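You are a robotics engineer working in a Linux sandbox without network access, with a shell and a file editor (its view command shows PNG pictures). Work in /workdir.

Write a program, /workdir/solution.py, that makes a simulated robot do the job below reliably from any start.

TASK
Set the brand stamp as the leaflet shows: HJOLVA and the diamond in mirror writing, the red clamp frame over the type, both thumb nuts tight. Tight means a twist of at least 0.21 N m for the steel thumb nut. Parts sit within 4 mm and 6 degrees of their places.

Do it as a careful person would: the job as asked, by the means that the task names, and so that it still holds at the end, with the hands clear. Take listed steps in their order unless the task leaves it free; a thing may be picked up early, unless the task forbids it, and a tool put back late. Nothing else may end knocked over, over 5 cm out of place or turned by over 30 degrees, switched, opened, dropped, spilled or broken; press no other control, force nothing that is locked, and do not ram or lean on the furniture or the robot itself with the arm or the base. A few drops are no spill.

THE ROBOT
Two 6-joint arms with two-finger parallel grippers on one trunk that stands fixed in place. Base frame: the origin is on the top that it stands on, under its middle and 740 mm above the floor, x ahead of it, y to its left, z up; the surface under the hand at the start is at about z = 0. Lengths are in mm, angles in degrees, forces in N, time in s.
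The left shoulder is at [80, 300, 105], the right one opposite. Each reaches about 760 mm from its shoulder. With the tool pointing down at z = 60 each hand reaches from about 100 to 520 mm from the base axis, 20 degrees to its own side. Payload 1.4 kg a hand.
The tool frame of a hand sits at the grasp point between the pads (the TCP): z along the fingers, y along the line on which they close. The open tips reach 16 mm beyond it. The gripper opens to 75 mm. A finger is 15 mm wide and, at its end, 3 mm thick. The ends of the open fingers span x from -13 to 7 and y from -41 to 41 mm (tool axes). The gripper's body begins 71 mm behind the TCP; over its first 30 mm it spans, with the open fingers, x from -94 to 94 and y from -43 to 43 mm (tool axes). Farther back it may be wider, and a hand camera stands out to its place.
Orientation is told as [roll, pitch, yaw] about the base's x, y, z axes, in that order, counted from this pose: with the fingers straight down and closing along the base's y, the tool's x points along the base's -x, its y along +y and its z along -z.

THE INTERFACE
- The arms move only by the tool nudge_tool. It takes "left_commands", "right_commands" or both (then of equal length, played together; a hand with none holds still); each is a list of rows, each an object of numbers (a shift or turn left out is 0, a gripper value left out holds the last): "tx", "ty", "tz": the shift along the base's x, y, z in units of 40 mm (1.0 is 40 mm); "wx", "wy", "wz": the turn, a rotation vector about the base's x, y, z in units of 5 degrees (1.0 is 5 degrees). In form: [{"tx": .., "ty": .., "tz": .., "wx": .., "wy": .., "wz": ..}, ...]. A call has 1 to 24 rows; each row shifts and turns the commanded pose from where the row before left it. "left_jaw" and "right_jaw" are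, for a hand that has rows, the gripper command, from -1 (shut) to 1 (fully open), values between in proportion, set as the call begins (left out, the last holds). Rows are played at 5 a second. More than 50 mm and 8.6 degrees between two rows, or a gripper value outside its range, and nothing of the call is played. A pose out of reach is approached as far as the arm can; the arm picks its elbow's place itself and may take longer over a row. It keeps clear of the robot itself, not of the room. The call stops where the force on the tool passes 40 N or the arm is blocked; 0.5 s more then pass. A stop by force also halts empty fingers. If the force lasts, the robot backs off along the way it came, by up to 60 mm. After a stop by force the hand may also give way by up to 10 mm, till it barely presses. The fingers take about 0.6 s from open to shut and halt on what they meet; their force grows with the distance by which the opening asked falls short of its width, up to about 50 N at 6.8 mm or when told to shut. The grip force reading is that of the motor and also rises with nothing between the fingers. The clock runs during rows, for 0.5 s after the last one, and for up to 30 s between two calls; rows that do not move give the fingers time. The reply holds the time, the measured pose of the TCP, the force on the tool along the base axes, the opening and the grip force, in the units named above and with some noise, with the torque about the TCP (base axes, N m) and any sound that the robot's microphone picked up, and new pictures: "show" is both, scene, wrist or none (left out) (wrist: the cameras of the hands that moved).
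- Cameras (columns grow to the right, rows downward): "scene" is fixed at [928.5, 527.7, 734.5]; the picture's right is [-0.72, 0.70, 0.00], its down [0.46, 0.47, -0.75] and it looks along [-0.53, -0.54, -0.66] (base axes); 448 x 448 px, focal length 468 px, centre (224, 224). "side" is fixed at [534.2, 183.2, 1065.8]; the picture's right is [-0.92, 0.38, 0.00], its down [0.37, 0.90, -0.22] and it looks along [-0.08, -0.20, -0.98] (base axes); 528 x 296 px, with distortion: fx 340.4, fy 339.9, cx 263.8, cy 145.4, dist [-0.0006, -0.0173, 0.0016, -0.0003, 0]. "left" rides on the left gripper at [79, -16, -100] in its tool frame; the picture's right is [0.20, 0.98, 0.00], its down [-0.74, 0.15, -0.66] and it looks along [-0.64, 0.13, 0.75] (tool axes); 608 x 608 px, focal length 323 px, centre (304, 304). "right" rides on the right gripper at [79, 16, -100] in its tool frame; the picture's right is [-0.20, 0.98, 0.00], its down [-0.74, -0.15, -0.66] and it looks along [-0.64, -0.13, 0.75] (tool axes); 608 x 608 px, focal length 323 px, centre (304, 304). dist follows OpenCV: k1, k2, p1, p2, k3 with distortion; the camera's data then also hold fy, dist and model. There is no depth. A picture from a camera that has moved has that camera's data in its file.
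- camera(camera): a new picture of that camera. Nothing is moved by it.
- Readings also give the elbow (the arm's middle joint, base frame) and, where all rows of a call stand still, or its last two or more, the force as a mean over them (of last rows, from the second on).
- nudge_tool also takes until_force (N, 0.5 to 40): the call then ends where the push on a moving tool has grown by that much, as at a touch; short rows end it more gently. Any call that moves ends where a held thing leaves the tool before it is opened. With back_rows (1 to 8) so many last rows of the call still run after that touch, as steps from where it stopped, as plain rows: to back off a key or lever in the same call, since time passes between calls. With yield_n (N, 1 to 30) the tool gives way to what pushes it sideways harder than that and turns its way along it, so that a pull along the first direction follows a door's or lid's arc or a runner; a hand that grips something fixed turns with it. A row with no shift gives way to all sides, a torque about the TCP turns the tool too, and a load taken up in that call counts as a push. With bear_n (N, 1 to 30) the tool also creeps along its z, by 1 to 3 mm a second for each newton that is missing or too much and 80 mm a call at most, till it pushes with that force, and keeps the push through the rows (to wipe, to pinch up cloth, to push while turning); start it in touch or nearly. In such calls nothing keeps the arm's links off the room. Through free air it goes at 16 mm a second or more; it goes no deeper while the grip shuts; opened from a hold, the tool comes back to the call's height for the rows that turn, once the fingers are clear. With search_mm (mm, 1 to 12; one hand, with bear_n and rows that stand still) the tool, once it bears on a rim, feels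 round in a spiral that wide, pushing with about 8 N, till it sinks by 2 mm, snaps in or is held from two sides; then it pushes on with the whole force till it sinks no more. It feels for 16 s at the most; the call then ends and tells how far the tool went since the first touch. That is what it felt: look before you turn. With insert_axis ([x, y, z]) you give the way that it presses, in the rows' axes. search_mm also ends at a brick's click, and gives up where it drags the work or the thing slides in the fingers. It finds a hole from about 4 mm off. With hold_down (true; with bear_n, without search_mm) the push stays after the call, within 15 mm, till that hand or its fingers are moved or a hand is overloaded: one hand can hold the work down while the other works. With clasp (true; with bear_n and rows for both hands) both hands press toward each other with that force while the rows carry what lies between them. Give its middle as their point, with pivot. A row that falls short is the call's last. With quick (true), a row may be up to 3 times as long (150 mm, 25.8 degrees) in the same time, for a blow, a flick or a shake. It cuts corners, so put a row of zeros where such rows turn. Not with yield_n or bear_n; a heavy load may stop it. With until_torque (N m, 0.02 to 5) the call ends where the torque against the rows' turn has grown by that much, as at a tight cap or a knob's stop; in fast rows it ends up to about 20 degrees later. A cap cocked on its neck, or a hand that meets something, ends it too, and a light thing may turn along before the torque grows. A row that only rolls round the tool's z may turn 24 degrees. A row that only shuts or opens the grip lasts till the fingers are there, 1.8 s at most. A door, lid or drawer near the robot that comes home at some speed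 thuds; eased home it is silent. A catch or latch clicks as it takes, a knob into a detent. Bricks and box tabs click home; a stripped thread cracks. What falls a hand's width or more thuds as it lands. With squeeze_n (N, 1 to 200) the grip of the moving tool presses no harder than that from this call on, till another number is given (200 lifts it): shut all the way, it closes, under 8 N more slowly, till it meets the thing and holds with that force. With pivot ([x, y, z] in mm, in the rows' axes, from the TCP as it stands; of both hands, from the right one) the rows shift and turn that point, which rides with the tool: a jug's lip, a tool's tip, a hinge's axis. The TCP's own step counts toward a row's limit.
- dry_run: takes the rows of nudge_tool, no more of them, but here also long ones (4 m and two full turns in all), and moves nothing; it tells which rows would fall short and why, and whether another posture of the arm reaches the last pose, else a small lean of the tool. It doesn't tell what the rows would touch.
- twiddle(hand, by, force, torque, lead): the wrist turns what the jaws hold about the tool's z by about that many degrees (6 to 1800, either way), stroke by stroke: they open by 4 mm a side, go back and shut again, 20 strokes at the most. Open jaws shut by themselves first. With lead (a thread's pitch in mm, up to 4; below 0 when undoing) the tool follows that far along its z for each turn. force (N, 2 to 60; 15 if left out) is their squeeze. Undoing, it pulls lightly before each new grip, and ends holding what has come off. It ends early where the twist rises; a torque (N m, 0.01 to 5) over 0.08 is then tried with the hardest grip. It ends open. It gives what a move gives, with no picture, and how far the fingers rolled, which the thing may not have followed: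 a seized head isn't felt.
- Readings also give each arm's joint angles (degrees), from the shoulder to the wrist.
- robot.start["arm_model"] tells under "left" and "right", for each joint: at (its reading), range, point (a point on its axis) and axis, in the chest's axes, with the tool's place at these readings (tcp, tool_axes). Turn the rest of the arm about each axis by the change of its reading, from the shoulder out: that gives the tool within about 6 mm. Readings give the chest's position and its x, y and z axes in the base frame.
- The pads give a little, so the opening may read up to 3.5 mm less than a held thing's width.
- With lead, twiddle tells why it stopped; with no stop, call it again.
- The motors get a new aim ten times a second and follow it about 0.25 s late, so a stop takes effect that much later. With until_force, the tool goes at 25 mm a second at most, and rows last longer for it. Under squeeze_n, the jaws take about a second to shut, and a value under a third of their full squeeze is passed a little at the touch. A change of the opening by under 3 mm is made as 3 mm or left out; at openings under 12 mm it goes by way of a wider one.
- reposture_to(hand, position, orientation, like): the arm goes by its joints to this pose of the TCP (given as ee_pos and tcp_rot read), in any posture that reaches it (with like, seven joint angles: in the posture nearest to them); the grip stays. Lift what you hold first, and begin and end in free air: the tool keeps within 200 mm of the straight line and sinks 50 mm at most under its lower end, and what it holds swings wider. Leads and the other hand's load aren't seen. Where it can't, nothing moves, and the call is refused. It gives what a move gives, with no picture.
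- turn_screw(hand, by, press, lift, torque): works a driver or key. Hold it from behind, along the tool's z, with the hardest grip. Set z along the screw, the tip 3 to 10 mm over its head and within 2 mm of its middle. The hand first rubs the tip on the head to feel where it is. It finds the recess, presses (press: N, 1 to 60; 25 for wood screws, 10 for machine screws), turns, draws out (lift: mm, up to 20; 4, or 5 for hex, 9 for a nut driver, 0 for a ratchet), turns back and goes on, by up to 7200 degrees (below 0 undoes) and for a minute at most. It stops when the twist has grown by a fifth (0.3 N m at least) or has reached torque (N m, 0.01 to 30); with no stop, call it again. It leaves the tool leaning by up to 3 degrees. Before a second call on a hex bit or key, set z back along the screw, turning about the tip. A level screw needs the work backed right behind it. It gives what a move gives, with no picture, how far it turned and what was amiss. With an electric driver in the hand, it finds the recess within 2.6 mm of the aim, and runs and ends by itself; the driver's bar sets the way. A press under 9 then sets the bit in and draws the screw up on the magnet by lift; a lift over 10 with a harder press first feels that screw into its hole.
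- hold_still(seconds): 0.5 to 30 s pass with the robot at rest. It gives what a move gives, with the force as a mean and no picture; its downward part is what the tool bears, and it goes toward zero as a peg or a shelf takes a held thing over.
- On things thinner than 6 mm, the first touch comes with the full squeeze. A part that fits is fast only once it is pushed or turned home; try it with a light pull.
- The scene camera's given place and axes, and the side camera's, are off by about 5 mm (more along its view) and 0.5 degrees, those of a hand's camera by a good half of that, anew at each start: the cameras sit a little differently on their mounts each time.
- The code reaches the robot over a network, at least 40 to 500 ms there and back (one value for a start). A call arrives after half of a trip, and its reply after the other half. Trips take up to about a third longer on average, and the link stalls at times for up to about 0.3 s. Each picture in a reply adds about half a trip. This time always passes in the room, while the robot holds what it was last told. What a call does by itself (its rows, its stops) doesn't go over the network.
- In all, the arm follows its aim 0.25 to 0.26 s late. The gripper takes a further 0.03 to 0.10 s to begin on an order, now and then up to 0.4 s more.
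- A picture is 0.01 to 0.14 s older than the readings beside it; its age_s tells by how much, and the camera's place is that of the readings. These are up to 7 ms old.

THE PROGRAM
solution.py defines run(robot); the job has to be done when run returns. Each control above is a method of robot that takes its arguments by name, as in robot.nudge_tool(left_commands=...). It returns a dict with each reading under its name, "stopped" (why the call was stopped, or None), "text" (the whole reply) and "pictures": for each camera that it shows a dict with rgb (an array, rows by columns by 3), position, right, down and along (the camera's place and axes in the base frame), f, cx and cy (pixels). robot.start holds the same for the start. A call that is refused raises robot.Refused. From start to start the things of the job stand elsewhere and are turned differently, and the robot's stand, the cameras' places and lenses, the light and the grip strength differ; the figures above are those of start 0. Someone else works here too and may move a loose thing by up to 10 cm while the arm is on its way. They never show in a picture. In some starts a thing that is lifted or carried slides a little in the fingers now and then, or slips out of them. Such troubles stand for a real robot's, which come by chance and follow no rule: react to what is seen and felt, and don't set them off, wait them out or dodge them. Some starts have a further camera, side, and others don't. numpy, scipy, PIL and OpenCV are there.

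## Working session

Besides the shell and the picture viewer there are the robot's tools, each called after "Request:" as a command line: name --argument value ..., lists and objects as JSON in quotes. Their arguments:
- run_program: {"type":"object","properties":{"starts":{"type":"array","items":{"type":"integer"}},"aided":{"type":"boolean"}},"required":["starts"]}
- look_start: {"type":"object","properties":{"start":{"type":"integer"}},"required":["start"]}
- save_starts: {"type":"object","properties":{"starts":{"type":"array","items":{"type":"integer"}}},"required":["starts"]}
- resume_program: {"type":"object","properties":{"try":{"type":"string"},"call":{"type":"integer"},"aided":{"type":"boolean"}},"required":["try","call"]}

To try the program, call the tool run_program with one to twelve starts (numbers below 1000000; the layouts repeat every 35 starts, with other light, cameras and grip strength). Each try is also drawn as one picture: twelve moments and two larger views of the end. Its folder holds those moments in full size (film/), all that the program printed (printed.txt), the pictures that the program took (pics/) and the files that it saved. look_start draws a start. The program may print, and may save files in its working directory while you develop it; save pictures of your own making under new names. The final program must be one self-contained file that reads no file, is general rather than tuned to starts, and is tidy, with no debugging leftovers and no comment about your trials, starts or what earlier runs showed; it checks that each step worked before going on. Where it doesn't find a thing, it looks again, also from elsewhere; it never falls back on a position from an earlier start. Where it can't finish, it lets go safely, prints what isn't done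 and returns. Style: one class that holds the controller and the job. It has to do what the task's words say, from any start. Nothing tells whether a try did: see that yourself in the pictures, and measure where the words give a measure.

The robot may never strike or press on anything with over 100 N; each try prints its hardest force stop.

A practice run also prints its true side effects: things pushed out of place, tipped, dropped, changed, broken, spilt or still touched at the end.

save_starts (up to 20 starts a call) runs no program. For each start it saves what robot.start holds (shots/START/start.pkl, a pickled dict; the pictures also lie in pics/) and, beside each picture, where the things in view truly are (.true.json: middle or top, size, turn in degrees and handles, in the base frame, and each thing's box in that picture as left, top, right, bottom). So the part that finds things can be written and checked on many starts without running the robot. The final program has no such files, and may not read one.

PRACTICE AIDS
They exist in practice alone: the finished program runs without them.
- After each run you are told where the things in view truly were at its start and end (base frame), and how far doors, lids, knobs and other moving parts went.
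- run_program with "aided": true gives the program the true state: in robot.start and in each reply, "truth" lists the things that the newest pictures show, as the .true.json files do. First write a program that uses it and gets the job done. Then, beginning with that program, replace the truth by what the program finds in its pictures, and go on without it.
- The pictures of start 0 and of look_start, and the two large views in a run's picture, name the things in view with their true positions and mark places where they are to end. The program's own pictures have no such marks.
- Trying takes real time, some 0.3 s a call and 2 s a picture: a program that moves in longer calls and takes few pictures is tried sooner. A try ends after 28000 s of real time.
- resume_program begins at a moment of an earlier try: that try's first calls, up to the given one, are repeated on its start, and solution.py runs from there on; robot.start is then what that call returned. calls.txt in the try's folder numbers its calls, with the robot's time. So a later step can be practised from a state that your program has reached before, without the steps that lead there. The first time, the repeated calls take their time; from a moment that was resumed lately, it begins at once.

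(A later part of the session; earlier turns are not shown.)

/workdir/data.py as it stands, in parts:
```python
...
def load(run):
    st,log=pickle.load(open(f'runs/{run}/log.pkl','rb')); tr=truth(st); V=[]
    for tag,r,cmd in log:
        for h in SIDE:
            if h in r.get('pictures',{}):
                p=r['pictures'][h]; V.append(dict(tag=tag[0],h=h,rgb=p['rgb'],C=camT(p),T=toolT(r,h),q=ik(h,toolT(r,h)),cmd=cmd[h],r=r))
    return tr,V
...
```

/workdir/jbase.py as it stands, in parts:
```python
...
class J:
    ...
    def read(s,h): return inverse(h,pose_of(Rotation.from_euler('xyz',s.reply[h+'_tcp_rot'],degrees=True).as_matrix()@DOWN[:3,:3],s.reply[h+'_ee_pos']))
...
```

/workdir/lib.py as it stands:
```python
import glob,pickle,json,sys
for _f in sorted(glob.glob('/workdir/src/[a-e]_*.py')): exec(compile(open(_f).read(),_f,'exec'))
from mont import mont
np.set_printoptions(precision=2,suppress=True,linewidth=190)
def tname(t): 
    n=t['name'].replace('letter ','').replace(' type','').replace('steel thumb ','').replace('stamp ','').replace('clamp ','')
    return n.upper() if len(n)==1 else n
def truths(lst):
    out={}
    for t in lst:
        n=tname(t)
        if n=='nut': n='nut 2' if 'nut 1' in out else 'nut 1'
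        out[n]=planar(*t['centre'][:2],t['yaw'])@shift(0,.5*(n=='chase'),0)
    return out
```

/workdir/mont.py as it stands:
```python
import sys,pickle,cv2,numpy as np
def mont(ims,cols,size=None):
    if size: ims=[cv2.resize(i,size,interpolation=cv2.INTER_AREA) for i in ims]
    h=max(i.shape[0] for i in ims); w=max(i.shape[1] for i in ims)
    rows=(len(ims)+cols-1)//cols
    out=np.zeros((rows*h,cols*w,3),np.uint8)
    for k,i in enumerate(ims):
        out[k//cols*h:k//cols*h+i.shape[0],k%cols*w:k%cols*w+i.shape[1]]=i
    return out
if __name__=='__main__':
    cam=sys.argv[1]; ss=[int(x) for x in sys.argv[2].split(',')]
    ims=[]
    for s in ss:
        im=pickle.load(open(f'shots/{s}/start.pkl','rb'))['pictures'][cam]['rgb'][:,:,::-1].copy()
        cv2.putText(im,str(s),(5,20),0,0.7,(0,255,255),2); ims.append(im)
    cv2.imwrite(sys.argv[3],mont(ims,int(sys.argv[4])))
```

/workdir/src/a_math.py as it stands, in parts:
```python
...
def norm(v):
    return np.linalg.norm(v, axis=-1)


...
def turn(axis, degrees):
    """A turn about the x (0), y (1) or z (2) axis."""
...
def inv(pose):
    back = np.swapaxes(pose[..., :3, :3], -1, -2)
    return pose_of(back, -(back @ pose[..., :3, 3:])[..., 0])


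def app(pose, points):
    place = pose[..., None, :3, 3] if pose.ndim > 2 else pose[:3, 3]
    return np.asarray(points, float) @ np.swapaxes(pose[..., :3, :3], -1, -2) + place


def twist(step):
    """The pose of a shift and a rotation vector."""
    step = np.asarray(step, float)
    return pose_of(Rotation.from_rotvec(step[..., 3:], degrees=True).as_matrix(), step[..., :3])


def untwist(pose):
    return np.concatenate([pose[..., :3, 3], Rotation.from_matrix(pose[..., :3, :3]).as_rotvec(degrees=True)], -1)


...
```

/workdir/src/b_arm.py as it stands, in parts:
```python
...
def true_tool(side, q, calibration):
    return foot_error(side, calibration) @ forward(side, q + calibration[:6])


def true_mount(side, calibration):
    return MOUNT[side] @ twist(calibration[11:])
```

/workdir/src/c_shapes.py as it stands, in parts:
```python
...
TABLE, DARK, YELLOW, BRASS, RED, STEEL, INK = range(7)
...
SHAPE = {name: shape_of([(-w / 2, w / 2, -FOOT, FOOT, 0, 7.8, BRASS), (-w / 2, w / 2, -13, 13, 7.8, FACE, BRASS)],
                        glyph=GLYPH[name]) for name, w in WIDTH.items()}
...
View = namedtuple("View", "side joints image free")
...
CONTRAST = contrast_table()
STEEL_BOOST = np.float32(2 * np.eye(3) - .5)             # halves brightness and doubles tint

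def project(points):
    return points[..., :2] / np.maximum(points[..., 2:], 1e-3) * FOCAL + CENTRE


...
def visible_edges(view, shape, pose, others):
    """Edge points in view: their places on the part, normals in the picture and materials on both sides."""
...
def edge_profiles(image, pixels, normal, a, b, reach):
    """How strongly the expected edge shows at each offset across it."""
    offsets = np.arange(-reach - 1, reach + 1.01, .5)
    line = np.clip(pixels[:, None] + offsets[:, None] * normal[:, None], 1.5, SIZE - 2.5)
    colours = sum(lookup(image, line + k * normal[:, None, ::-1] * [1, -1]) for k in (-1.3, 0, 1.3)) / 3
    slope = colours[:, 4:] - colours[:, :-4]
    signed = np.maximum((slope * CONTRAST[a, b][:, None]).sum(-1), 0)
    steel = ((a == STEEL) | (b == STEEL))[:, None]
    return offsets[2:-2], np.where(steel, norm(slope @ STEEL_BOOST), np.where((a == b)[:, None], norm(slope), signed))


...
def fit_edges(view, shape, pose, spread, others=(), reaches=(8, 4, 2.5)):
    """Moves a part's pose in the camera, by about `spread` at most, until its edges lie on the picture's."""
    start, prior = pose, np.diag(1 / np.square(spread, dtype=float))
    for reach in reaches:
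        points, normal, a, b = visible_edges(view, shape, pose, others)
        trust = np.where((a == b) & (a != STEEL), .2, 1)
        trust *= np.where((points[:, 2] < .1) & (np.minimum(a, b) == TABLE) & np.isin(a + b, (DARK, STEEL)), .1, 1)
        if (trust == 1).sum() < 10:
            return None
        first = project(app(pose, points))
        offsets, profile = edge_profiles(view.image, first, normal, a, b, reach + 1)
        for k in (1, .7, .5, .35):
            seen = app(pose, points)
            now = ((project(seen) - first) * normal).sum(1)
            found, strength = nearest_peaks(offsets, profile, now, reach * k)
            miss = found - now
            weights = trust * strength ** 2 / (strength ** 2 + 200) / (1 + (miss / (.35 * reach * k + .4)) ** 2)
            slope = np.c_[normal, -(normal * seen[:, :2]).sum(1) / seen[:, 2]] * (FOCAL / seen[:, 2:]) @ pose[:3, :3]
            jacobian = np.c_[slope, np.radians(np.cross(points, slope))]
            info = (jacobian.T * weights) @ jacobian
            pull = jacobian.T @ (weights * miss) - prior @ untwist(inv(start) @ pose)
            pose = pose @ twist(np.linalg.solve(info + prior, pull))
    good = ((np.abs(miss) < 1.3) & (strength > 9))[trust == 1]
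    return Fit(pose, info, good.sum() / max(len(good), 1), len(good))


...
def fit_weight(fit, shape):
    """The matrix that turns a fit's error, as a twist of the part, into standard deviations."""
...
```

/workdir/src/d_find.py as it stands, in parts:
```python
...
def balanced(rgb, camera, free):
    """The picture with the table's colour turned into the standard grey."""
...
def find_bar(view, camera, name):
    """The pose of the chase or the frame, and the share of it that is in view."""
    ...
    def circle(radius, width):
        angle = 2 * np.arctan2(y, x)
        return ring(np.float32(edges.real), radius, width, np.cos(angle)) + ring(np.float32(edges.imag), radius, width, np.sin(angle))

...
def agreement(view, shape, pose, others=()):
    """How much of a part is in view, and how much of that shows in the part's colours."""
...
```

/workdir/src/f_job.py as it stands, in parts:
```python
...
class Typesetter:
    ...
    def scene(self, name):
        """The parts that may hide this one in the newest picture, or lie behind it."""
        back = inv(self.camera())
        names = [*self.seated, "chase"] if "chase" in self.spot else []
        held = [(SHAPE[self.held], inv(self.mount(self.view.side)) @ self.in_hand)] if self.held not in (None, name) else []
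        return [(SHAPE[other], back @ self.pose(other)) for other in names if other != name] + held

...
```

Request:
run_program --starts '[6,1,12,18,10,26]' --aided true

```text
start 6: the program ran to its end; ended at 53 s after 23 calls; force stops 0; side effects: none; picture: runs/014_start6/film.png
truly, at the start (base frame, mm): stamp chase middle [380.0, 50.0, 20.0], turned -90.0 degrees; diamond type middle [266.0, -260.0, 18.0], turned -70.0 degrees; letter a type middle [434.0, -257.0, 18.0], turned 130.0 degrees; letter v type middle [295.0, 182.0, 18.0], turned 155.0 degrees; letter l type middle [332.0, -306.0, 18.0], turned -96.0 degrees; letter o type middle [292.0, 436.0, 18.0], turned 149.0 degrees; letter j type middle [429.0, -143.0, 18.0], turned 175.0 degrees; letter h type middle [494.0, 80.0, 18.0], turned -2.0 degrees; clamp frame middle [136.0, 90.0, 5.0], turned -92.0 degrees; steel thumb nut middle [482.0, 158.0, 6.0], turned -22.0 degrees; steel thumb nut middle [229.0, -32.0, 6.0], turned 117.0 degrees; leaflet middle [638.0, 63.0, 133.0], turned -93.0 degrees; trial roll middle [690.0, -500.0, 49.0], turned -130.0 degrees
truly, at the end (base frame, mm): stamp chase middle [380.0, 50.0, 20.0], turned -90.0 degrees; diamond type middle [266.0, -260.0, 18.0], turned -70.0 degrees; letter a type middle [434.0, -257.0, 18.0], turned 130.0 degrees; letter v type middle [295.0, 182.0, 18.0], turned 155.0 degrees; letter l type middle [332.0, -306.0, 18.0], turned -96.0 degrees; letter o type middle [292.0, 436.0, 18.0], turned 149.0 degrees; letter j type middle [429.0, -143.0, 18.0], turned 175.0 degrees; letter h type middle [494.0, 80.0, 18.0], turned -2.0 degrees; clamp frame middle [136.0, 90.0, 5.0], turned -92.0 degrees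; steel thumb nut middle [482.0, 158.0, 6.0], turned -22.0 degrees; steel thumb nut middle [229.0, -32.0, 6.0], turned 117.0 degrees
  13 leaflet [657.  63. -95.] 0.47
  16 look left
  16   saw J q 0.97 n 35 s inf
  16   saw nut 1 q 0.96 n 52 s inf
  17 look right
  17   saw A q 0.97 n 35 s inf
  17   saw H q 0.97 n 37 s inf
  17   saw nut 2 q 1.00 n 52 s inf
  28 look left
  28   saw V q 0.99 n 79 s inf
  28   saw J q 1.00 n 38 s 2
  28   saw chase q 0.93 n 196 s inf
  32 look left
  32   saw O q 0.88 n 49 s inf
  32   saw chase q 0.99 n 91 s 4
  32   saw frame q 0.96 n 293 s inf
  32   no nut 1 q 0.92 n 52 [1.  0.4]
  38 look left
  38   saw J q 0.93 n 43 s 7
  38   saw H q 0.98 n 47 s 6
  38   saw chase q 0.76 n 169 s 180
  38   saw nut 1 q 0.98 n 52 s 4
  43 look left
  43   saw diamond q 1.00 n 46 s inf
  43   saw L q 1.00 n 37 s inf
  43   saw A q 1.00 n 34 s 3
  43   saw chase q 0.92 n 142 s 7
  43   saw frame q 0.90 n 90 s 6
  43   no nut 1 q 0.73 n 52 [1.  0.5]
  43   saw nut 1 q 0.90 n 52 s 1
  48 look left
  48   saw J q 1.00 n 44 s 1
  48   saw chase q 0.98 n 328 s 3
  48 leaflet [642.1  63.  -92.5] 2.46
MAP {'J': [430.8, -144.8, 175.4], 'nut 1': [480.4, 157.2, -1.5], 'A': [436.4, -259.5, 130.9], 'H': [493.5, 79.5, -1.0], 'nut 2': [478.8, 154.2, -1.3], 'V': [294.1, 181.4, 155.7], 'chase': [379.3, 49.0, -89.7], 'O': [291.4, 435.6, 150.1], 'frame': [134.4, 89.1, 87.9], 'diamond': [266.0, -262.4, 110.2], 'L': [332.3, -308.4, -96.6]}
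CAL left [0.0, 0.43, 0.12, 0.83, -0.89, -2.75, 6.17, 3.79, 0.23, -0.24, -0.83, -2.83, -3.22, 4.76, 0.21, 0.06, 0.09]
CAL right [-0.12, 0.41, -0.04, -1.84, 0.49, 1.79, -5.39, -1.83, 0.64, -0.02, -0.89, 1.49, 0.01, 1.5, -0.0, 0.03, 0.02]
SD [0.38, 0.26, 0.33, 0.31, 0.16, 0.23, 1.11, 2.34, 1.7, 0.17, 0.19, 0.82, 0.96, 1.13, 0.14, 0.15, 0.17, 0.47, 0.44, 0.38, 0.55, 0.54, 0.63, 2.44, 2.98, 3.21, 0.34, 0.36, 1.92, 1.95, 2.78, 0.2, 0.2, 0.2]

start 1: the program crashed; ended at 236 s after 82 calls; force stops 0; side effects: none; picture: runs/014_start1/film.png
truly, at the start (base frame, mm): stamp chase middle [382.0, 43.0, 20.0], turned -90.0 degrees; diamond type middle [333.0, -362.0, 18.0], turned -162.0 degrees; letter a type middle [447.0, -221.0, 18.0], turned 70.0 degrees; letter v type middle [373.0, 314.0, 18.0], turned -141.0 degrees; letter l type middle [193.0, -100.0, 18.0], turned 11.0 degrees; letter o type middle [266.0, 228.0, 18.0], turned 29.0 degrees; letter j type middle [478.0, -9.0, 18.0], turned 32.0 degrees; letter h type middle [422.0, 411.0, 18.0], turned -152.0 degrees; clamp frame middle [138.0, 94.0, 5.0], turned 3.0 degrees; steel thumb nut middle [395.0, 253.0, 6.0], turned 80.0 degrees; steel thumb nut middle [229.0, 13.0, 6.0], turned 83.0 degrees; trial roll middle [690.0, -500.0, 49.0], turned -130.0 degrees; leaflet middle [657.0, 20.0, 133.0], turned -88.0 degrees
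truly, at the end (base frame, mm): stamp chase middle [382.0, 43.0, 20.0], turned -90.0 degrees; diamond type middle [333.0, -362.0, 18.0], turned -162.0 degrees; letter a type middle [447.0, -221.0, 18.0], turned 70.0 degrees; letter v type middle [373.0, 314.0, 18.0], turned -141.0 degrees; letter l type middle [193.0, -100.0, 18.0], turned 11.0 degrees; letter o type middle [266.0, 228.0, 18.0], turned 29.0 degrees; letter j type middle [478.0, -9.0, 18.0], turned 32.0 degrees; letter h type middle [422.0, 411.0, 18.0], turned -152.0 degrees; clamp frame middle [138.0, 94.0, 5.0], turned 3.0 degrees; steel thumb nut middle [395.0, 253.0, 6.0], turned 80.0 degrees; steel thumb nut middle [229.0, 13.0, 6.0], turned 83.0 degrees
 51 look left
  51   saw chase q 0.99 n 81 s 9
  51   saw frame q 0.73 n 134 s 6
  51   saw nut 1 q 0.83 n 52 s inf
  57 look left
  57   saw J q 0.97 n 38 s 4
  57   saw chase q 0.66 n 64 s 271
  57   saw nut 2 q 1.00 n 54 s inf
  64 look left
  64   saw A q 0.96 n 49 s 20
  64   no L q 0.60 n 25 [1.  0.5]
  64   no chase q 0.52 n 44 [0.  0.9]
  75 look left
  75   saw H q 1.00 n 42 s inf
  84 look right
  84   saw diamond q 1.00 n 51 s inf
  90 look right
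  90   saw J q 0.96 n 47 s 10
  90   saw A q 0.96 n 57 s 4
  94 look right
  94   saw diamond q 1.00 n 45 s 8
  94   saw chase q 0.96 n 101 s 19
 100 look right
 100   saw J q 1.00 n 53 s 6
 100   no nut 1 q 0.62 n 52 [1.  0.5]
 110 look left
 110   saw H q 0.94 n 67 s 7
 116 look left
 116   saw J q 0.97 n 75 s 9
 116   saw V q 0.88 n 41 s 6
 116   saw chase q 0.73 n 165 s 40
 116   saw nut 2 q 1.00 n 52 s 10
 123 look left
 123   saw chase q 0.97 n 118 s 2
 123   no frame q 1.00 n 44 [0.1 1. ]
 123   saw nut 1 q 0.92 n 53 s 6
 130 look left
 130   no chase q 0.83 n 29 [0.5 1. ]
 130   saw nut 2 q 0.91 n 54 s 6
 140 look right
 148 look right
 148   saw O q 1.00 n 60 s 4
 148   saw chase q 0.96 n 109 s 3
 148   saw frame q 0.93 n 68 s 2
 148   no nut 1 q 0.67 n 51 [1.  0.5]
 148   saw nut 2 q 0.98 n 52 s 0
 155 look right
 155   no frame q 0.60 n 129 [0.7 0.8]
 163 look right
 173 look left
 173   no chase q 0.50 n 121 [1.  0.6]
 181 look left
 181   saw J q 1.00 n 71 s 9
 190 look right
 196 look right
 196   no diamond q 0.87 n 31 [1.  0.8]
 196   saw J q 1.00 n 75 s 2
 196   saw A q 0.96 n 55 s 3
 196   saw chase q 0.72 n 97 s 92
 206 look right
 206   saw O q 0.98 n 64 s 2
 206   saw frame q 0.77 n 64 s 11
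 206   no nut 1 q 0.62 n 53 [1.  0.6]
 214 look right
 214   saw J q 0.98 n 59 s 5
 221 look right
 227 look right
 227   saw J q 0.98 n 87 s 2
 235 look right
 235   saw diamond q 1.00 n 47 s 2
Traceback (most recent call last):
  File "solution.py", line 1272, in run
    j=Typesetter(robot);j.survey();j.park()
                        ~~~~~~~~^^
  File "solution.py", line 1247, in survey
    self.search(LOOSE)
    ~~~~~~~~~~~^^^^^^^
  File "solution.py", line 1201, in search
    raise LookupError(f"the {' and the '.join(missing)} cannot be found")
LookupError: the L cannot be found

start 12: the program ran to its end; ended at 132 s after 50 calls; force stops 0; side effects: none; picture: runs/014_start12/film.png
truly, at the start (base frame, mm): stamp chase middle [406.0, 97.0, 20.0], turned -138.0 degrees; diamond type middle [269.0, -71.0, 18.0], turned -34.0 degrees; letter a type middle [248.0, 183.0, 18.0], turned 84.0 degrees; letter v type middle [587.0, 144.0, 18.0], turned -123.0 degrees; letter l type middle [500.0, 57.0, 18.0], turned -156.0 degrees; letter o type middle [452.0, 355.0, 18.0], turned 117.0 degrees; letter j type middle [184.0, 246.0, 18.0], turned 55.0 degrees; letter h type middle [605.0, 234.0, 18.0], turned -83.0 degrees; clamp frame middle [320.0, 147.0, 5.0], turned -137.0 degrees; steel thumb nut middle [450.0, 272.0, 6.0], turned 88.0 degrees; steel thumb nut middle [162.0, -63.0, 6.0], turned -169.0 degrees; trial roll middle [276.0, -488.0, 49.0], turned -175.0 degrees; leaflet middle [577.0, -84.0, 133.0], turned -137.0 degrees
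truly, at the end (base frame, mm): stamp chase middle [406.0, 97.0, 20.0], turned -138.0 degrees; diamond type middle [269.0, -71.0, 18.0], turned -34.0 degrees; letter a type middle [248.0, 183.0, 18.0], turned 84.0 degrees; letter v type middle [587.0, 144.0, 18.0], turned -123.0 degrees; letter l type middle [500.0, 57.0, 18.0], turned -156.0 degrees; letter o type middle [452.0, 355.0, 18.0], turned 117.0 degrees; letter j type middle [184.0, 246.0, 18.0], turned 55.0 degrees; letter h type middle [605.0, 234.0, 18.0], turned -83.0 degrees; clamp frame middle [320.0, 147.0, 5.0], turned -137.0 degrees; steel thumb nut middle [450.0, 272.0, 6.0], turned 88.0 degrees; steel thumb nut middle [162.0, -63.0, 6.0], turned -169.0 degrees; trial roll middle [276.0, -488.0, 49.0], turned -175.0 degrees; leaflet middle [577.0, -84.0, 133.0], turned -137.0 degrees
inf
  29 look right
  29   no frame q 0.96 n 26 [0.2 0.9]
  34 look right
  34   saw L q 0.84 n 63 s 12
  34   saw H q 0.78 n 37 s inf
  34   saw chase q 0.85 n 192 s 3
  34   no frame q 0.58 n 149 [0.7 0.9]
  34   no nut 1 q 0.73 n 52 [1.  0.6]
  44 look left
  44   saw J q 0.84 n 70 s inf
  44   saw O q 0.87 n 54 s inf
  44   saw frame q 0.95 n 87 s 11
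  44   no nut 1 q 0.92 n 53 [1.  0.6]
  44   saw nut 2 q 0.94 n 53 s 4
  49 look left
  49   saw O q 0.86 n 79 s 7
  49   saw H q 0.97 n 76 s 3
  49   no frame q 0.92 n 24 [0.1 0.9]
  49   no nut 1 q 0.62 n 52 [1.  0.8]
  49   saw nut 2 q 0.92 n 48 s 1
  56 look left
  56   saw J q 1.00 n 47 s 12
  56   saw diamond q 0.97 n 33 s 7
  56   no nut 1 q 0.53 n 53 [1.  0.7]
  56   saw nut 1 q 1.00 n 52 s 3
  63 look right
  72 look left
  72   saw O q 0.99 n 86 s 1
  72   no nut 1 q 0.75 n 52 [1.  0.7]
  81 look left
  81   saw V q 0.98 n 49 s inf
  81   saw H q 0.90 n 62 s 3
  81   no L q 0.57 n 28 [1.  0.6]
  81   saw chase q 0.81 n 220 s 15
  81   no frame q 1.00 n 43 [0.2 1. ]
  86 look left
  86   saw diamond q 0.94 n 62 s 18
  86   no chase q 0.77 n 31 [0.  0.9]
  86   saw nut 1 q 0.94 n 54 s 9
  96 look left
 103 look left
 103   no L q 1.00 n 28 [1.  0.8]
 103   no nut 1 q 0.79 n 53 [1.  0.5]
 114 look left
 120 look left
 120   saw A q 0.90 n 70 s inf
 120   saw chase q 0.93 n 83 s 235
 120   saw frame q 0.98 n 160 s 8
 120   no nut 1 q 0.52 n 52 [1.  0.8]
 126 look left
 126   saw diamond q 1.00 n 43 s 4
 126   saw L q 0.95 n 55 s 4
 126   saw V q 0.98 n 51 s 5
 126   saw chase q 0.90 n 263 s 15
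 126   no frame q 1.00 n 37 [0.1 1. ]
 126   no nut 1 q 0.54 n 52 [1.  0.6]
 126   no nut 1 q 0.58 n 52 [1.  0.5]
 126 leaflet [ 576.   -88.  -137.8] 2.76
MAP {'L': [497.2, 56.4, -156.3], 'diamond': [264.8, -69.2, 146.1], 'chase': [404.5, 98.3, -139.1], 'frame': [318.5, 149.0, 41.7], 'nut 1': [157.0, -58.9, -0.0], 'nut 2': [449.9, 273.2, -0.0], 'H': [606.3, 232.8, 96.2], 'J': [183.9, 249.7, 54.2], 'O': [453.4, 356.6, 115.8], 'V': [587.4, 142.6, -123.4], 'A': [245.7, 186.4, 83.5]}
CAL left [0.73, 0.14, -0.35, -5.58, -3.9, 1.36, -22.9, 5.76, 4.45, 0.18, -0.37, 1.94, -1.73, 0.26, 0.24, 0.09, 0.02]
CAL right [0.6, 0.59, -0.03, -1.34, -0.47, 0.5, -3.5, -1.56, 0.79, -0.14, -0.94, -0.9, 1.35, 1.44, 0.14, -0.16, -0.09]
SD [0.37, 0.21, 0.31, 0.3, 0.11, 0.21, 1.09, 2.38, 1.58, 0.12, 0.17, 0.65, 0.67, 0.69, 0.1, 0.15, 0.16, 0.33, 0.38, 0.38, 0.47, 0.4, 0.63, 2.03, 1.82, 2.3, 0.3, 0.33, 0.75, 1.17, 1.38, 0.15, 0.14, 0.17]

start 18: the program crashed; ended at 195 s after 74 calls; force stops 0; side effects: none; picture: runs/014_start18/film.png
truly, at the start (base frame, mm): stamp chase middle [400.0, -69.0, 20.0], turned -177.0 degrees; diamond type middle [197.0, -14.0, 18.0], turned -97.0 degrees; letter a type middle [449.0, -167.0, 18.0], turned 19.0 degrees; letter v type middle [641.0, 20.0, 18.0], turned 111.0 degrees; letter l type middle [156.0, -72.0, 18.0], turned 61.0 degrees; letter o type middle [627.0, -172.0, 18.0], turned 38.0 degrees; letter j type middle [396.0, -224.0, 18.0], turned 73.0 degrees; letter h type middle [689.0, -93.0, 18.0], turned -18.0 degrees; clamp frame middle [348.0, 164.0, 5.0], turned -150.0 degrees; steel thumb nut middle [573.0, 103.0, 6.0], turned 3.0 degrees; steel thumb nut middle [350.0, -162.0, 6.0], turned 154.0 degrees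; leaflet middle [396.0, -359.0, 133.0], turned 180.0 degrees
truly, at the end (base frame, mm): stamp chase middle [400.0, -69.0, 20.0], turned -177.0 degrees; diamond type middle [197.0, -14.0, 18.0], turned -97.0 degrees; letter a type middle [449.0, -167.0, 18.0], turned 19.0 degrees; letter v type middle [641.0, 20.0, 18.0], turned 111.0 degrees; letter l type middle [156.0, -72.0, 18.0], turned 61.0 degrees; letter o type middle [627.0, -172.0, 18.0], turned 38.0 degrees; letter j type middle [396.0, -224.0, 18.0], turned 73.0 degrees; letter h type middle [689.0, -93.0, 18.0], turned -18.0 degrees; clamp frame middle [348.0, 164.0, 5.0], turned -150.0 degrees; steel thumb nut middle [573.0, 103.0, 6.0], turned 3.0 degrees; steel thumb nut middle [350.0, -162.0, 6.0], turned 154.0 degrees; leaflet middle [396.0, -359.0, 133.0], turned 180.0 degrees; trial roll middle [-100.0, -390.0, 49.0], turned 140.0 degrees
no nut 1 q 0.52 n 52 [1.  0.7]
  58   saw nut 1 q 1.00 n 52 s 4
  64 look right
  64   saw diamond q 0.95 n 56 s 7
  64   saw frame q 0.96 n 159 s 1
  74 look left
  74   saw nut 1 q 0.98 n 52 s 0
  82 look left
  82   saw L q 0.93 n 73 s 8
  82   saw diamond q 0.89 n 71 s 12
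  82   saw A q 0.97 n 36 s 10
  82   saw chase q 0.94 n 127 s 6
  82   no nut 1 q 0.62 n 52 [1.  0.4]
  82   saw nut 2 q 0.98 n 52 s 9
  90 look left
  90   no chase q 1.00 n 33 [0.2 0.9]
  90   saw frame q 0.93 n 122 s 10
  94 look left
  94   no frame q 1.00 n 13 [0. 1.]
  94   saw nut 1 q 0.96 n 52 s 1
 103 look right
 103   saw V q 1.00 n 43 s 2
 103   saw O q 1.00 n 44 s 1
 103   saw H q 0.95 n 39 s 1
 103   saw chase q 0.75 n 73 s 3
 103   no nut 1 q 0.92 n 52 [1.  0.6]
 108 look right
 108   no J q 1.00 n 31 [1.  0.8]
 108   no L q 0.52 n 25 [1.  0.8]
 108   no chase q 0.76 n 38 [0.7 1. ]
 108   no nut 1 q 0.64 n 53 [1.  0.7]
 108   saw nut 2 q 1.00 n 52 s 3
 113 look right
 113   saw O q 0.93 n 58 s 2
 113   saw V q 0.93 n 42 s 1
 113   saw H q 0.86 n 42 s 2
 113   no nut 1 q 0.69 n 51 [1.  0.6]
 123 look left
 123   saw chase q 0.98 n 144 s 10
 123   saw frame q 0.95 n 227 s 76
 133 look left
 140 look left
 140   no frame q 0.95 n 20 [0. 1.]
 140   saw nut 1 q 0.94 n 54 s 14
 144 look left
 152 look right
 152   saw O q 0.88 n 59 s 1
 152   saw V q 0.76 n 33 s 1
 152   saw H q 0.86 n 37 s 2
 152   no chase q 0.62 n 13 [0. 1.]
 152   no nut 1 q 0.81 n 52 [1.  0.6]
 159 look right
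 159   no J q 1.00 n 25 [1.  0.7]
 159   saw frame q 0.89 n 45 s 2
 159   saw nut 2 q 1.00 n 52 s 4
 166 look right
 170 look right
 177 look left
 177   saw chase q 0.97 n 98 s 5
 177   saw frame q 0.93 n 141 s 29
 177   saw nut 1 q 0.98 n 52 s 3
 184 look left
 195 look left
 195   saw V q 0.93 n 60 s 7
 195   saw H q 0.98 n 44 s 4
 195   saw chase q 0.98 n 175 s 1
 195   saw nut 2 q 1.00 n 52 s 0
Traceback (most recent call last):
  File "solution.py", line 1272, in run
    j=Typesetter(robot);j.survey();j.park()
                        ~~~~~~~~^^
  File "solution.py", line 1247, in survey
    self.search(LOOSE)
    ~~~~~~~~~~~^^^^^^^
  File "solution.py", line 1201, in search
    raise LookupError(f"the {' and the '.join(missing)} cannot be found")
LookupError: the J cannot be found

start 10: the program ran to its end; ended at 135 s after 46 calls; force stops 0; side effects: none; picture: runs/014_start10/film.png
truly, at the start (base frame, mm): stamp chase middle [306.0, 83.0, 20.0], turned -10.0 degrees; diamond type middle [609.0, 161.0, 18.0], turned -134.0 degrees; letter a type middle [491.0, 114.0, 18.0], turned -154.0 degrees; letter v type middle [123.0, -9.0, 18.0], turned 56.0 degrees; letter l type middle [662.0, 88.0, 18.0], turned -136.0 degrees; letter o type middle [406.0, -121.0, 18.0], turned 29.0 degrees; letter j type middle [467.0, 197.0, 18.0], turned -175.0 degrees; letter h type middle [113.0, 86.0, 18.0], turned -18.0 degrees; clamp frame middle [376.0, -34.0, 5.0], turned -1.0 degrees; steel thumb nut middle [297.0, 187.0, 6.0], turned -18.0 degrees; steel thumb nut middle [461.0, -179.0, 6.0], turned -131.0 degrees; leaflet middle [478.0, 340.0, 133.0], turned -4.0 degrees
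truly, at the end (base frame, mm): stamp chase middle [306.0, 83.0, 20.0], turned -10.0 degrees; diamond type middle [609.0, 161.0, 18.0], turned -134.0 degrees; letter a type middle [491.0, 114.0, 18.0], turned -154.0 degrees; letter v type middle [123.0, -9.0, 18.0], turned 56.0 degrees; letter l type middle [662.0, 88.0, 18.0], turned -136.0 degrees; letter o type middle [406.0, -121.0, 18.0], turned 29.0 degrees; letter j type middle [467.0, 197.0, 18.0], turned -175.0 degrees; letter h type middle [113.0, 86.0, 18.0], turned -18.0 degrees; clamp frame middle [376.0, -34.0, 5.0], turned -1.0 degrees; steel thumb nut middle [297.0, 187.0, 6.0], turned -18.0 degrees; steel thumb nut middle [461.0, -179.0, 6.0], turned -131.0 degrees; leaflet middle [478.0, 340.0, 133.0], turned -4.0 degrees
q 0.89 n 61 s inf
  41   no chase q 0.87 n 23 [0.3 0.9]
  41   saw nut 2 q 1.00 n 52 s inf
  47 look left
  47   saw O q 0.92 n 71 s 4
  47   saw A q 0.97 n 34 s 1
  47   saw J q 0.94 n 33 s 1
  47   saw chase q 0.78 n 125 s 5
  47   saw frame q 0.98 n 140 s inf
  47   no nut 1 q 0.52 n 52 [1.  0.7]
  47   no nut 1 q 0.63 n 51 [1.  0.6]
  47   saw nut 1 q 1.00 n 52 s 3
  56 look right
  56   saw V q 0.89 n 36 s 5
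  56   no chase q 1.00 n 24 [0.2 0.9]
  56   no frame q 0.93 n 15 [0.1 1. ]
  56   saw nut 1 q 0.85 n 52 s 8
  63 look right
  63   no diamond q 0.62 n 21 [0.8 0.7]
  69 look right
  69   no chase q 0.53 n 134 [0.7 1. ]
  69   saw frame q 0.74 n 103 s 17
  69   no nut 1 q 0.88 n 52 [1.  0.6]
  69   saw nut 2 q 1.00 n 53 s 7
  69   saw nut 1 q 1.00 n 52 s 4
  78 look left
  78   no J q 0.97 n 29 [1.  0.7]
  78   no chase q 1.00 n 21 [0.4 1. ]
  78   saw nut 2 q 1.00 n 52 s 3
  84 look left
  84   saw diamond q 0.94 n 62 s inf
  95 look right
 102 look right
 102   saw H q 1.00 n 32 s 5
 102   saw chase q 0.96 n 159 s 1
 102   no frame q 1.00 n 41 [0.3 1. ]
 102   no nut 1 q 0.54 n 52 [1.  0.6]
 102   saw nut 2 q 1.00 n 52 s 1
 109 look right
 116 look right
 116   saw O q 1.00 n 62 s 18
 116   saw frame q 0.95 n 78 s 34
 116   no nut 1 q 0.58 n 53 [1.  0.6]
 116   saw nut 1 q 1.00 n 52 s 14
 122 look right
 122   saw L q 1.00 n 32 s inf
 122   saw A q 1.00 n 51 s 7
 122   saw chase q 0.94 n 81 s 5
 122   saw frame q 1.00 n 121 s 4
 122   no nut 1 q 0.77 n 52 [1.  0.5]
 122   no nut 1 q 0.58 n 52 [1.  0.6]
 127 look right
 127   saw A q 1.00 n 32 s 3
 127   saw chase q 0.95 n 324 s 3
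 127   no nut 1 q 0.83 n 52 [1.  0.5]
 127   saw nut 2 q 0.96 n 52 s 1
 127 leaflet [481.9 341.9  -3.7] 2.68
MAP {'J': [468.2, 196.7, -174.7], 'A': [492.4, 112.8, -154.0], 'O': [406.4, -122.4, -150.7], 'nut 1': [461.7, -182.3, 1.6], 'chase': [305.8, 81.9, -9.8], 'V': [123.4, -9.7, 55.4], 'H': [112.7, 86.2, 161.5], 'nut 2': [297.1, 185.9, 0.8], 'frame': [377.0, -34.9, 178.6], 'diamond': [611.5, 158.9, -133.4], 'L': [664.7, 88.1, -137.7]}
CAL left [-0.7, 0.21, 0.4, 0.95, 1.23, 0.6, 8.18, -0.14, -1.04, -0.08, -1.1, -0.35, 0.75, -1.68, 0.18, -0.14, -0.06]
CAL right [0.07, 0.3, -0.17, -2.32, -0.67, -0.76, -8.09, 0.01, 2.2, -0.31, -0.64, -1.37, 0.64, -0.93, 0.0, 0.07, 0.03]
SD [0.2, 0.27, 0.34, 0.33, 0.14, 0.23, 1.25, 1.25, 1.63, 0.16, 0.2, 0.74, 0.75, 0.78, 0.11, 0.15, 0.17, 0.17, 0.24, 0.34, 0.32, 0.1, 0.22, 1.05, 1.22, 1.63, 0.16, 0.17, 0.71, 0.76, 0.67, 0.09, 0.15, 0.16]

start 26: the program ran to its end; ended at 114 s after 42 calls; force stops 0; side effects: none; picture: runs/014_start26/film.png
truly, at the start (base frame, mm): stamp chase middle [400.0, 37.0, 20.0], turned 132.0 degrees; diamond type middle [329.0, -9.0, 18.0], turned -125.0 degrees; letter a type middle [480.0, -214.0, 18.0], turned -152.0 degrees; letter v type middle [179.0, -51.0, 18.0], turned 85.0 degrees; letter l type middle [612.0, -351.0, 18.0], turned -21.0 degrees; letter o type middle [59.0, 129.0, 18.0], turned -18.0 degrees; letter j type middle [407.0, -209.0, 18.0], turned 94.0 degrees; letter h type middle [219.0, 84.0, 18.0], turned 90.0 degrees; clamp frame middle [380.0, -328.0, 5.0], turned -52.0 degrees; steel thumb nut middle [148.0, 39.0, 6.0], turned -30.0 degrees; steel thumb nut middle [586.0, -184.0, 6.0], turned -117.0 degrees; leaflet middle [573.0, 127.0,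 133.0], turned -49.0 degrees
truly, at the end (base frame, mm): stamp chase middle [400.0, 37.0, 20.0], turned 132.0 degrees; diamond type middle [329.0, -9.0, 18.0], turned -125.0 degrees; letter a type middle [480.0, -214.0, 18.0], turned -152.0 degrees; letter v type middle [179.0, -51.0, 18.0], turned 85.0 degrees; letter l type middle [612.0, -351.0, 18.0], turned -21.0 degrees; letter o type middle [59.0, 129.0, 18.0], turned -18.0 degrees; letter j type middle [407.0, -209.0, 18.0], turned 94.0 degrees; letter h type middle [219.0, 84.0, 18.0], turned 90.0 degrees; clamp frame middle [380.0, -328.0, 5.0], turned -52.0 degrees; steel thumb nut middle [148.0, 39.0, 6.0], turned -30.0 degrees; steel thumb nut middle [586.0, -184.0, 6.0], turned -117.0 degrees; leaflet middle [573.0, 127.0, 133.0], turned -49.0 degrees
  12 leaflet [595.9 124.  -49.7] 0.64
  14 look left
  14   saw chase q 0.97 n 146 s inf
  16 look right
  16   saw chase q 0.98 n 93 s 3
  16   no nut 1 q 0.77 n 52 [1. 1.]
  26 look left
  26   saw diamond q 1.00 n 42 s inf
  26   saw H q 0.96 n 78 s inf
  26   saw chase q 0.96 n 173 s 2
  26   no nut 1 q 0.52 n 44 [1.  0.7]
  30 look left
  30   saw O q 0.98 n 92 s inf
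  30   no diamond q 1.00 n 22 [1.  0.8]
  30   saw V q 0.98 n 50 s inf
  30   no chase q 0.93 n 14 [0.3 1. ]
  30   no nut 1 q 0.54 n 50 [1.  0.7]
  30   saw nut 1 q 0.90 n 52 s inf
  36 look left
  36   saw J q 0.90 n 40 s inf
  36   no A q 0.97 n 31 [1.  0.9]
  36   no L q 0.95 n 19 [1.  0.8]
  36   no chase q 0.94 n 32 [0. 1.]
  36   saw frame q 0.79 n 131 s inf
  36   saw nut 2 q 1.00 n 53 s inf
  42 look left
  42   saw chase q 0.86 n 261 s 5
  49 look right
  49   saw J q 0.83 n 54 s 4
  49   saw A q 0.90 n 81 s inf
  49   saw frame q 0.63 n 186 s 87
  49   no nut 1 q 0.58 n 52 [1.  0.8]
  49   saw nut 2 q 0.98 n 52 s 2
  56 look right
  56   saw V q 1.00 n 59 s 3
  56   saw H q 0.98 n 44 s 3
  56   saw chase q 0.94 n 87 s 2
  56   saw frame q 1.00 n 75 s 26
  56   saw nut 1 q 0.98 n 52 s 9
  62 look right
  62   no L q 0.93 n 29 [1.  0.9]
  62   saw A q 0.97 n 58 s 9
  62   saw frame q 0.99 n 185 s 18
  71 look left
  78 look left
  78   saw chase q 0.91 n 240 s 6
  84 look left
  84   saw J q 0.97 n 34 s 3
  84   saw chase q 0.96 n 52 s 4
  84   saw frame q 1.00 n 63 s 2
  95 look right
  95   saw frame q 0.98 n 56 s 9
 102 look right
 102   saw L q 0.98 n 46 s inf
 107 look right
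 107   saw chase q 0.97 n 169 s 12
 107   saw nut 2 q 1.00 n 53 s 3
 107 leaflet [575.9 126.  -49.7] 3.03
MAP {'chase': [399.7, 36.2, 131.6], 'diamond': [328.9, -9.6, -124.3], 'H': [219.2, 84.5, 90.0], 'O': [59.2, 129.7, 161.7], 'V': [179.1, -52.3, 84.7], 'nut 1': [147.6, 38.8, 5.1], 'J': [405.9, -210.8, 94.6], 'frame': [380.4, -330.5, 128.1], 'nut 2': [584.9, -185.6, 0.4], 'A': [479.6, -215.2, -151.3], 'L': [611.6, -351.5, -21.0]}
CAL left [-0.15, 0.65, 0.11, 1.08, -0.52, -0.98, 7.24, 2.58, 0.11, -0.29, -0.84, -2.1, -0.15, -0.38, 0.07, -0.1, -0.03]
CAL right [0.11, 0.4, -0.02, -2.24, 0.2, -0.27, -6.93, -2.05, 1.49, -0.24, -0.86, 1.84, -0.88, -5.0, -0.04, 0.14, 0.05]
SD [0.18, 0.28, 0.31, 0.31, 0.15, 0.23, 1.15, 1.11, 1.52, 0.18, 0.18, 0.8, 0.86, 0.85, 0.12, 0.15, 0.17, 0.18, 0.22, 0.31, 0.3, 0.14, 0.22, 1.12, 1.25, 1.68, 0.11, 0.18, 0.96, 0.94, 0.62, 0.15, 0.16, 0.17]
```

```bash
cd /workdir && cat >> lib.py <<'E'
def load_view(run,n):
    d=pickle.load(open(f'/workdir/runs/{run}/v{n:03d}.pkl','rb'));rgb=cv2.imread(f'/workdir/runs/{run}/v{n:03d}.jpg')[...,::-1].copy()
    free=np.unpackbits(d['free']).reshape(608,608)>0;c=d['cal'][d['side']]
    d['mount']=true_mount(d['side'],c);d['tool']=true_tool(d['side'],d['joints'],c);d['camera']=d['tool']@d['mount'];d['rgb']=rgb
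    return d,View(d['side'],d['joints'],balanced(rgb,d['camera'],free),free)
def view_at(run,t):
    fs=sorted(glob.glob(f'/workdir/runs/{run}/v*.pkl'));ts=[pickle.load(open(f,'rb'))['t'] for f in fs]
    return int(np.argmin(np.abs(np.array(ts)-t)))+1
def overlay(view,scene,sc=1):
    im=cv2.resize(np.clip(view.image*np.where(view.free,1,.6)[...,None],0,255).astype(np.uint8)[...,::-1].copy(),None,fx=sc,fy=sc,interpolation=cv2.INTER_CUBIC)
    for k,(sh,M) in enumerate(scene):
        p,n,a,b=visible_edges(view,sh,M,scene[:k]+scene[k+1:]) if agreement(view,sh,M)[0]>0 else ([],)*4
        if len(p):
            for u in project(app(M,p)): cv2.circle(im,tuple(np.round(((u+.5)*sc-.5)*16).astype(int).tolist()),14,(0,255,0),-1,cv2.LINE_AA,4)
    return im
E
cat > t24.py <<'E'
exec(open('/workdir/lib.py').read())
ims=[]
for run,t,n in [('014_start6',38,'chase'),('014_start1',57,'chase'),('014_start12',120,'chase'),('014_start26',49,'frame'),('014_start18',123,'frame'),('014_start10',69,'chase')]:
    d,v=load_view(run,view_at(run,t));C=d['camera'];p,sh=find_bar(v,C,n);out=[]
    if n=='frame' and p is not None and d['poses'][n][:2,0]@p[:2,0]<0: p=p@turn(2,180)
    for P,sp in ((p,[12,12,12,3,3,3]),(d['poses'][n],[12,12,12,3,3,3]),(d['poses'][n],[3,3,3,1,1,1])):
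        f=fit_edges(v,SHAPE[n],inv(C)@P,sp,reaches=(8,5,3,2.5)) if P is not None else None
        if f: out.append((f.quality,f));print(run,'%.2f'%sh,'%.2f'%f.quality,f.count,untwist(inv(d['poses'][n])@C@f.pose).round(1))
    ims.append(overlay(v,[(SHAPE[n],out[0][1].pose)])[:450])
cv2.imwrite('v/a.png',mont(ims,3))
E
rm -f v/a.png; python3 t24.py
```

```text
014_start6 0.76 0.74 170 [-4.4 -8.  15.6  2.9  1.6  0.9]
014_start6 0.76 0.46 175 [-1.6 -3.   6.6  4.8  2.2  1.4]
014_start6 0.76 0.42 173 [-1.7 -1.2  3.4  1.2  0.1  0.3]
014_start1 0.00 0.67 64 [-3.9 -3.1 20.4  4.  -2.2  0.4]
014_start1 0.00 0.49 71 [-4.7 -1.1 11.8  2.9  0.8  1. ]
014_start12 0.00 0.92 83 [ 3.3 -4.1 16.2  5.6  3.4  0.5]
014_start12 0.00 0.74 91 [ 5.3 -2.4 10.9  4.   0.  -0.8]
014_start26 0.74 0.57 195 [-31.1  24.5 -29.5   6.5  -3.2  -2.3]
014_start26 0.74 0.63 186 [-36.1  35.7 -42.8   8.3   1.2   1.1]
014_start26 0.74 0.52 198 [ 2.4  3.1 -2.7 -0.5 -0.6 -0.3]
014_start18 0.79 0.83 228 [ -3.  -15.2 -14.9  -5.2  -1.2   0.5]
014_start18 0.79 0.82 227 [ -2.8 -14.4 -13.8  -4.8  -1.3   0.6]
014_start18 0.79 0.69 228 [ 0.1 -4.6 -1.8 -0.5 -0.1 -0.4]
014_start10 0.73 0.71 162 [-8.5  1.4  9.5  5.4  2.7  1.8]
014_start10 0.73 0.51 131 [-4.2 -0.  13.   2.   4.6  2. ]
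014_start10 0.73 0.48 133 [-1.2  0.7  7.8  1.5  2.7  1.9]
```

View /workdir/v/a.png

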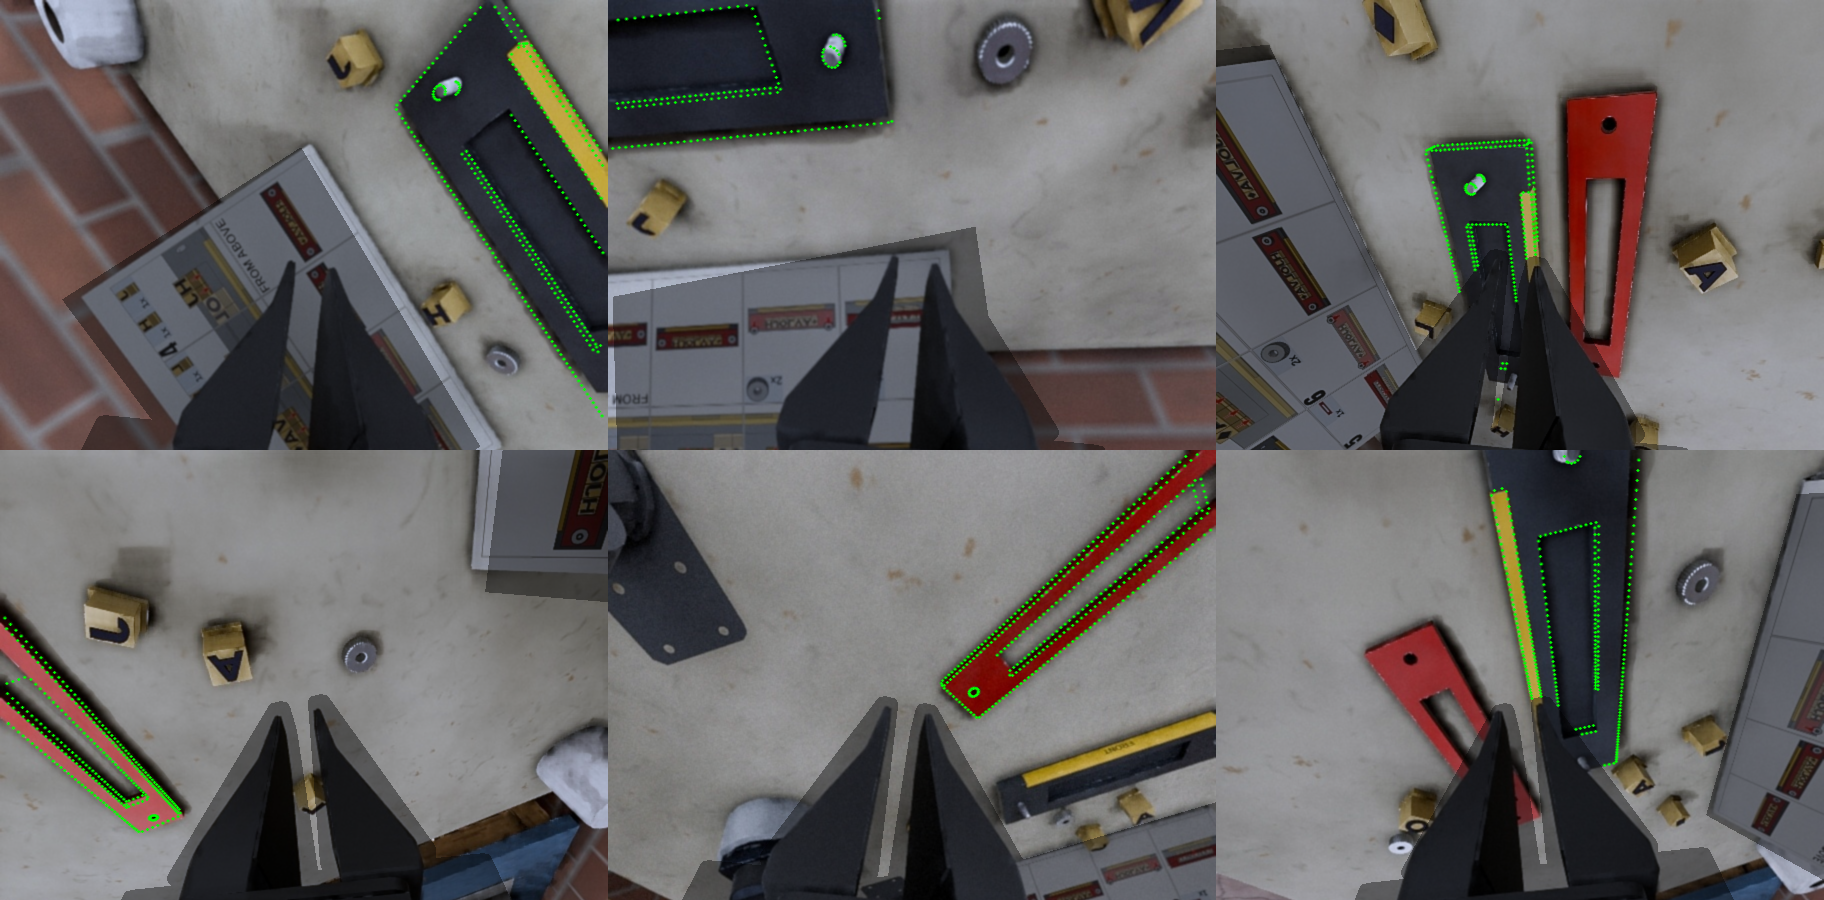

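```bash
cd /workdir && cat > t25.py <<'E'
exec(open('/workdir/lib.py').read())
D=[]
for run in ('014_start6','014_start1','014_start12','014_start26','014_start18','014_start10'):
    N=len(glob.glob(f'runs/{run}/v*.pkl'));last=load_view(run,N)[0]
    for k in range(5,N+1):
        d,v=load_view(run,k);c=last['cal'][v.side];C=true_tool(v.side,v.joints,c)@true_mount(v.side,c)
        for n in ('chase','frame'):
            M=inv(C)@last['poses'][n]
            if agreement(v,SHAPE[n],M)[0]>.2 and app(M,SHAPE[n].middle)[2]>40 and norm(M[:3,3])<480: D.append((v,n,M))
def test(tag):
    rng=np.random.default_rng(0);R={'chase':[],'frame':[]}
    for v,n,M in D:
        f=fit_edges(v,SHAPE[n],M@twist(rng.normal(size=6)*[2,2,2,.5,.5,.5]),[12,12,12,3,3,3],reaches=(8,5,3,2.5))
        if f and f.count>40:
            e=untwist(inv(f.pose)@M);R[n].append((f.quality,((fit_weight(f,SHAPE[n])@e)**2).sum(),norm(e[:3]),norm(e[3:5])))
    for n,a in R.items(): a=np.array(a);print('%-12s'%tag,n,len(a),'q',np.percentile(a[:,0],[5,20,50]),'chi',np.percentile(a[:,1],[50,80,95,100]).round(),'d',np.percentile(a[:,2],[50,90]).round(1),'tilt',np.percentile(a[:,3],[50,90]).round(1))
src=open('src/c_shapes.py').read()
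test('base')
def variant(tag,band,unsigned,boost,same=.2,low='(DARK, STEEL)'):
    s=src.replace("offsets = np.arange(-reach - 1, reach + 1.01, .5)","offsets = np.arange(-reach - 3, reach + 3.01, .5)")
    s=s.replace("    slope = colours[:, 4:] - colours[:, :-4]\n","    slope = colours[:, 4:] - colours[:, :-4]\n    slope = slope[:, 4:-4] - %f * (slope[:, :-8] + slope[:, 8:]) / 2\n"%band).replace("offsets[2:-2]","offsets[6:-6]")
    s=s.replace("steel = ((a == STEEL) | (b == STEEL))[:, None]","steel = ((a == STEEL) | (b == STEEL) | %s)[:, None]"%unsigned).replace("np.float32(2 * np.eye(3) - .5)",boost)
    s=s.replace("(a != STEEL), .2, 1)","(a != STEEL), np.where(a==RED,%f,.2), 1)"%same).replace("np.isin(a + b, (DARK, STEEL))","np.isin(a + b, %s)"%low)
    exec(s,globals());test(tag)
B='np.float32(2 * np.eye(3) - .5)'
variant('band',1,'False',B)
variant('band+uns',1,'(a+b==DARK)',B)
variant('band+uns+r',1,'(a+b==DARK)',B,1,'(DARK,STEEL,RED)')
variant('b.7+uns+r',.7,'(a+b==DARK)','np.float32(3*np.eye(3)-.83)',1,'(DARK,STEEL,RED)')
variant('b1.3+uns+r',1.3,'(a+b==DARK)','np.float32(3*np.eye(3)-.75)',1,'(DARK,STEEL,RED)')
E
python3 t25.py
```

```text
base         chase 36 q [0.58 0.83 0.94] chi [  6.  66. 428. 609.] d [ 2.1 13.1] tilt [0.5 6. ]
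base         frame 19 q [0.54 0.69 0.78] chi [  5.  45. 210. 257.] d [ 4.1 29.6] tilt [1.7 6.1]
band         chase 36 q [0.67 0.84 0.96] chi [  6.  16.  30. 144.] d [1.6 3.5] tilt [0.5 1.9]
band         frame 19 q [0.37 0.52 0.64] chi [ 2.  5.  7. 19.] d [1.8 7.7] tilt [0.7 2. ]
band+uns     chase 36 q [0.75 0.86 0.96] chi [ 6. 14. 27. 36.] d [1.7 3.2] tilt [0.5 1.2]
band+uns     frame 19 q [0.37 0.52 0.64] chi [ 2.  5.  7. 19.] d [1.8 7.7] tilt [0.7 2. ]
band+uns+r   chase 36 q [0.75 0.86 0.96] chi [ 6. 14. 27. 36.] d [1.7 3.2] tilt [0.5 1.2]
band+uns+r   frame 19 q [0.47 0.71 0.92] chi [  3.  23.  76. 166.] d [1.9 6.1] tilt [0.5 2.1]
b.7+uns+r    chase 36 q [0.88 0.94 0.98] chi [ 6. 16. 29. 41.] d [1.9 3.6] tilt [0.5 1.1]
b.7+uns+r    frame 19 q [0.51 0.81 0.97] chi [  3.  24. 209. 211.] d [2.  9.5] tilt [0.5 5.5]
b1.3+uns+r   chase 36 q [0.71 0.79 0.96] chi [  7.  20.  73. 241.] d [1.8 4.4] tilt [0.6 2. ]
b1.3+uns+r   frame 19 q [0.23 0.41 0.5 ] chi [  5.  16. 168. 183.] d [1.8 5.7] tilt [0.4 2.1]
```

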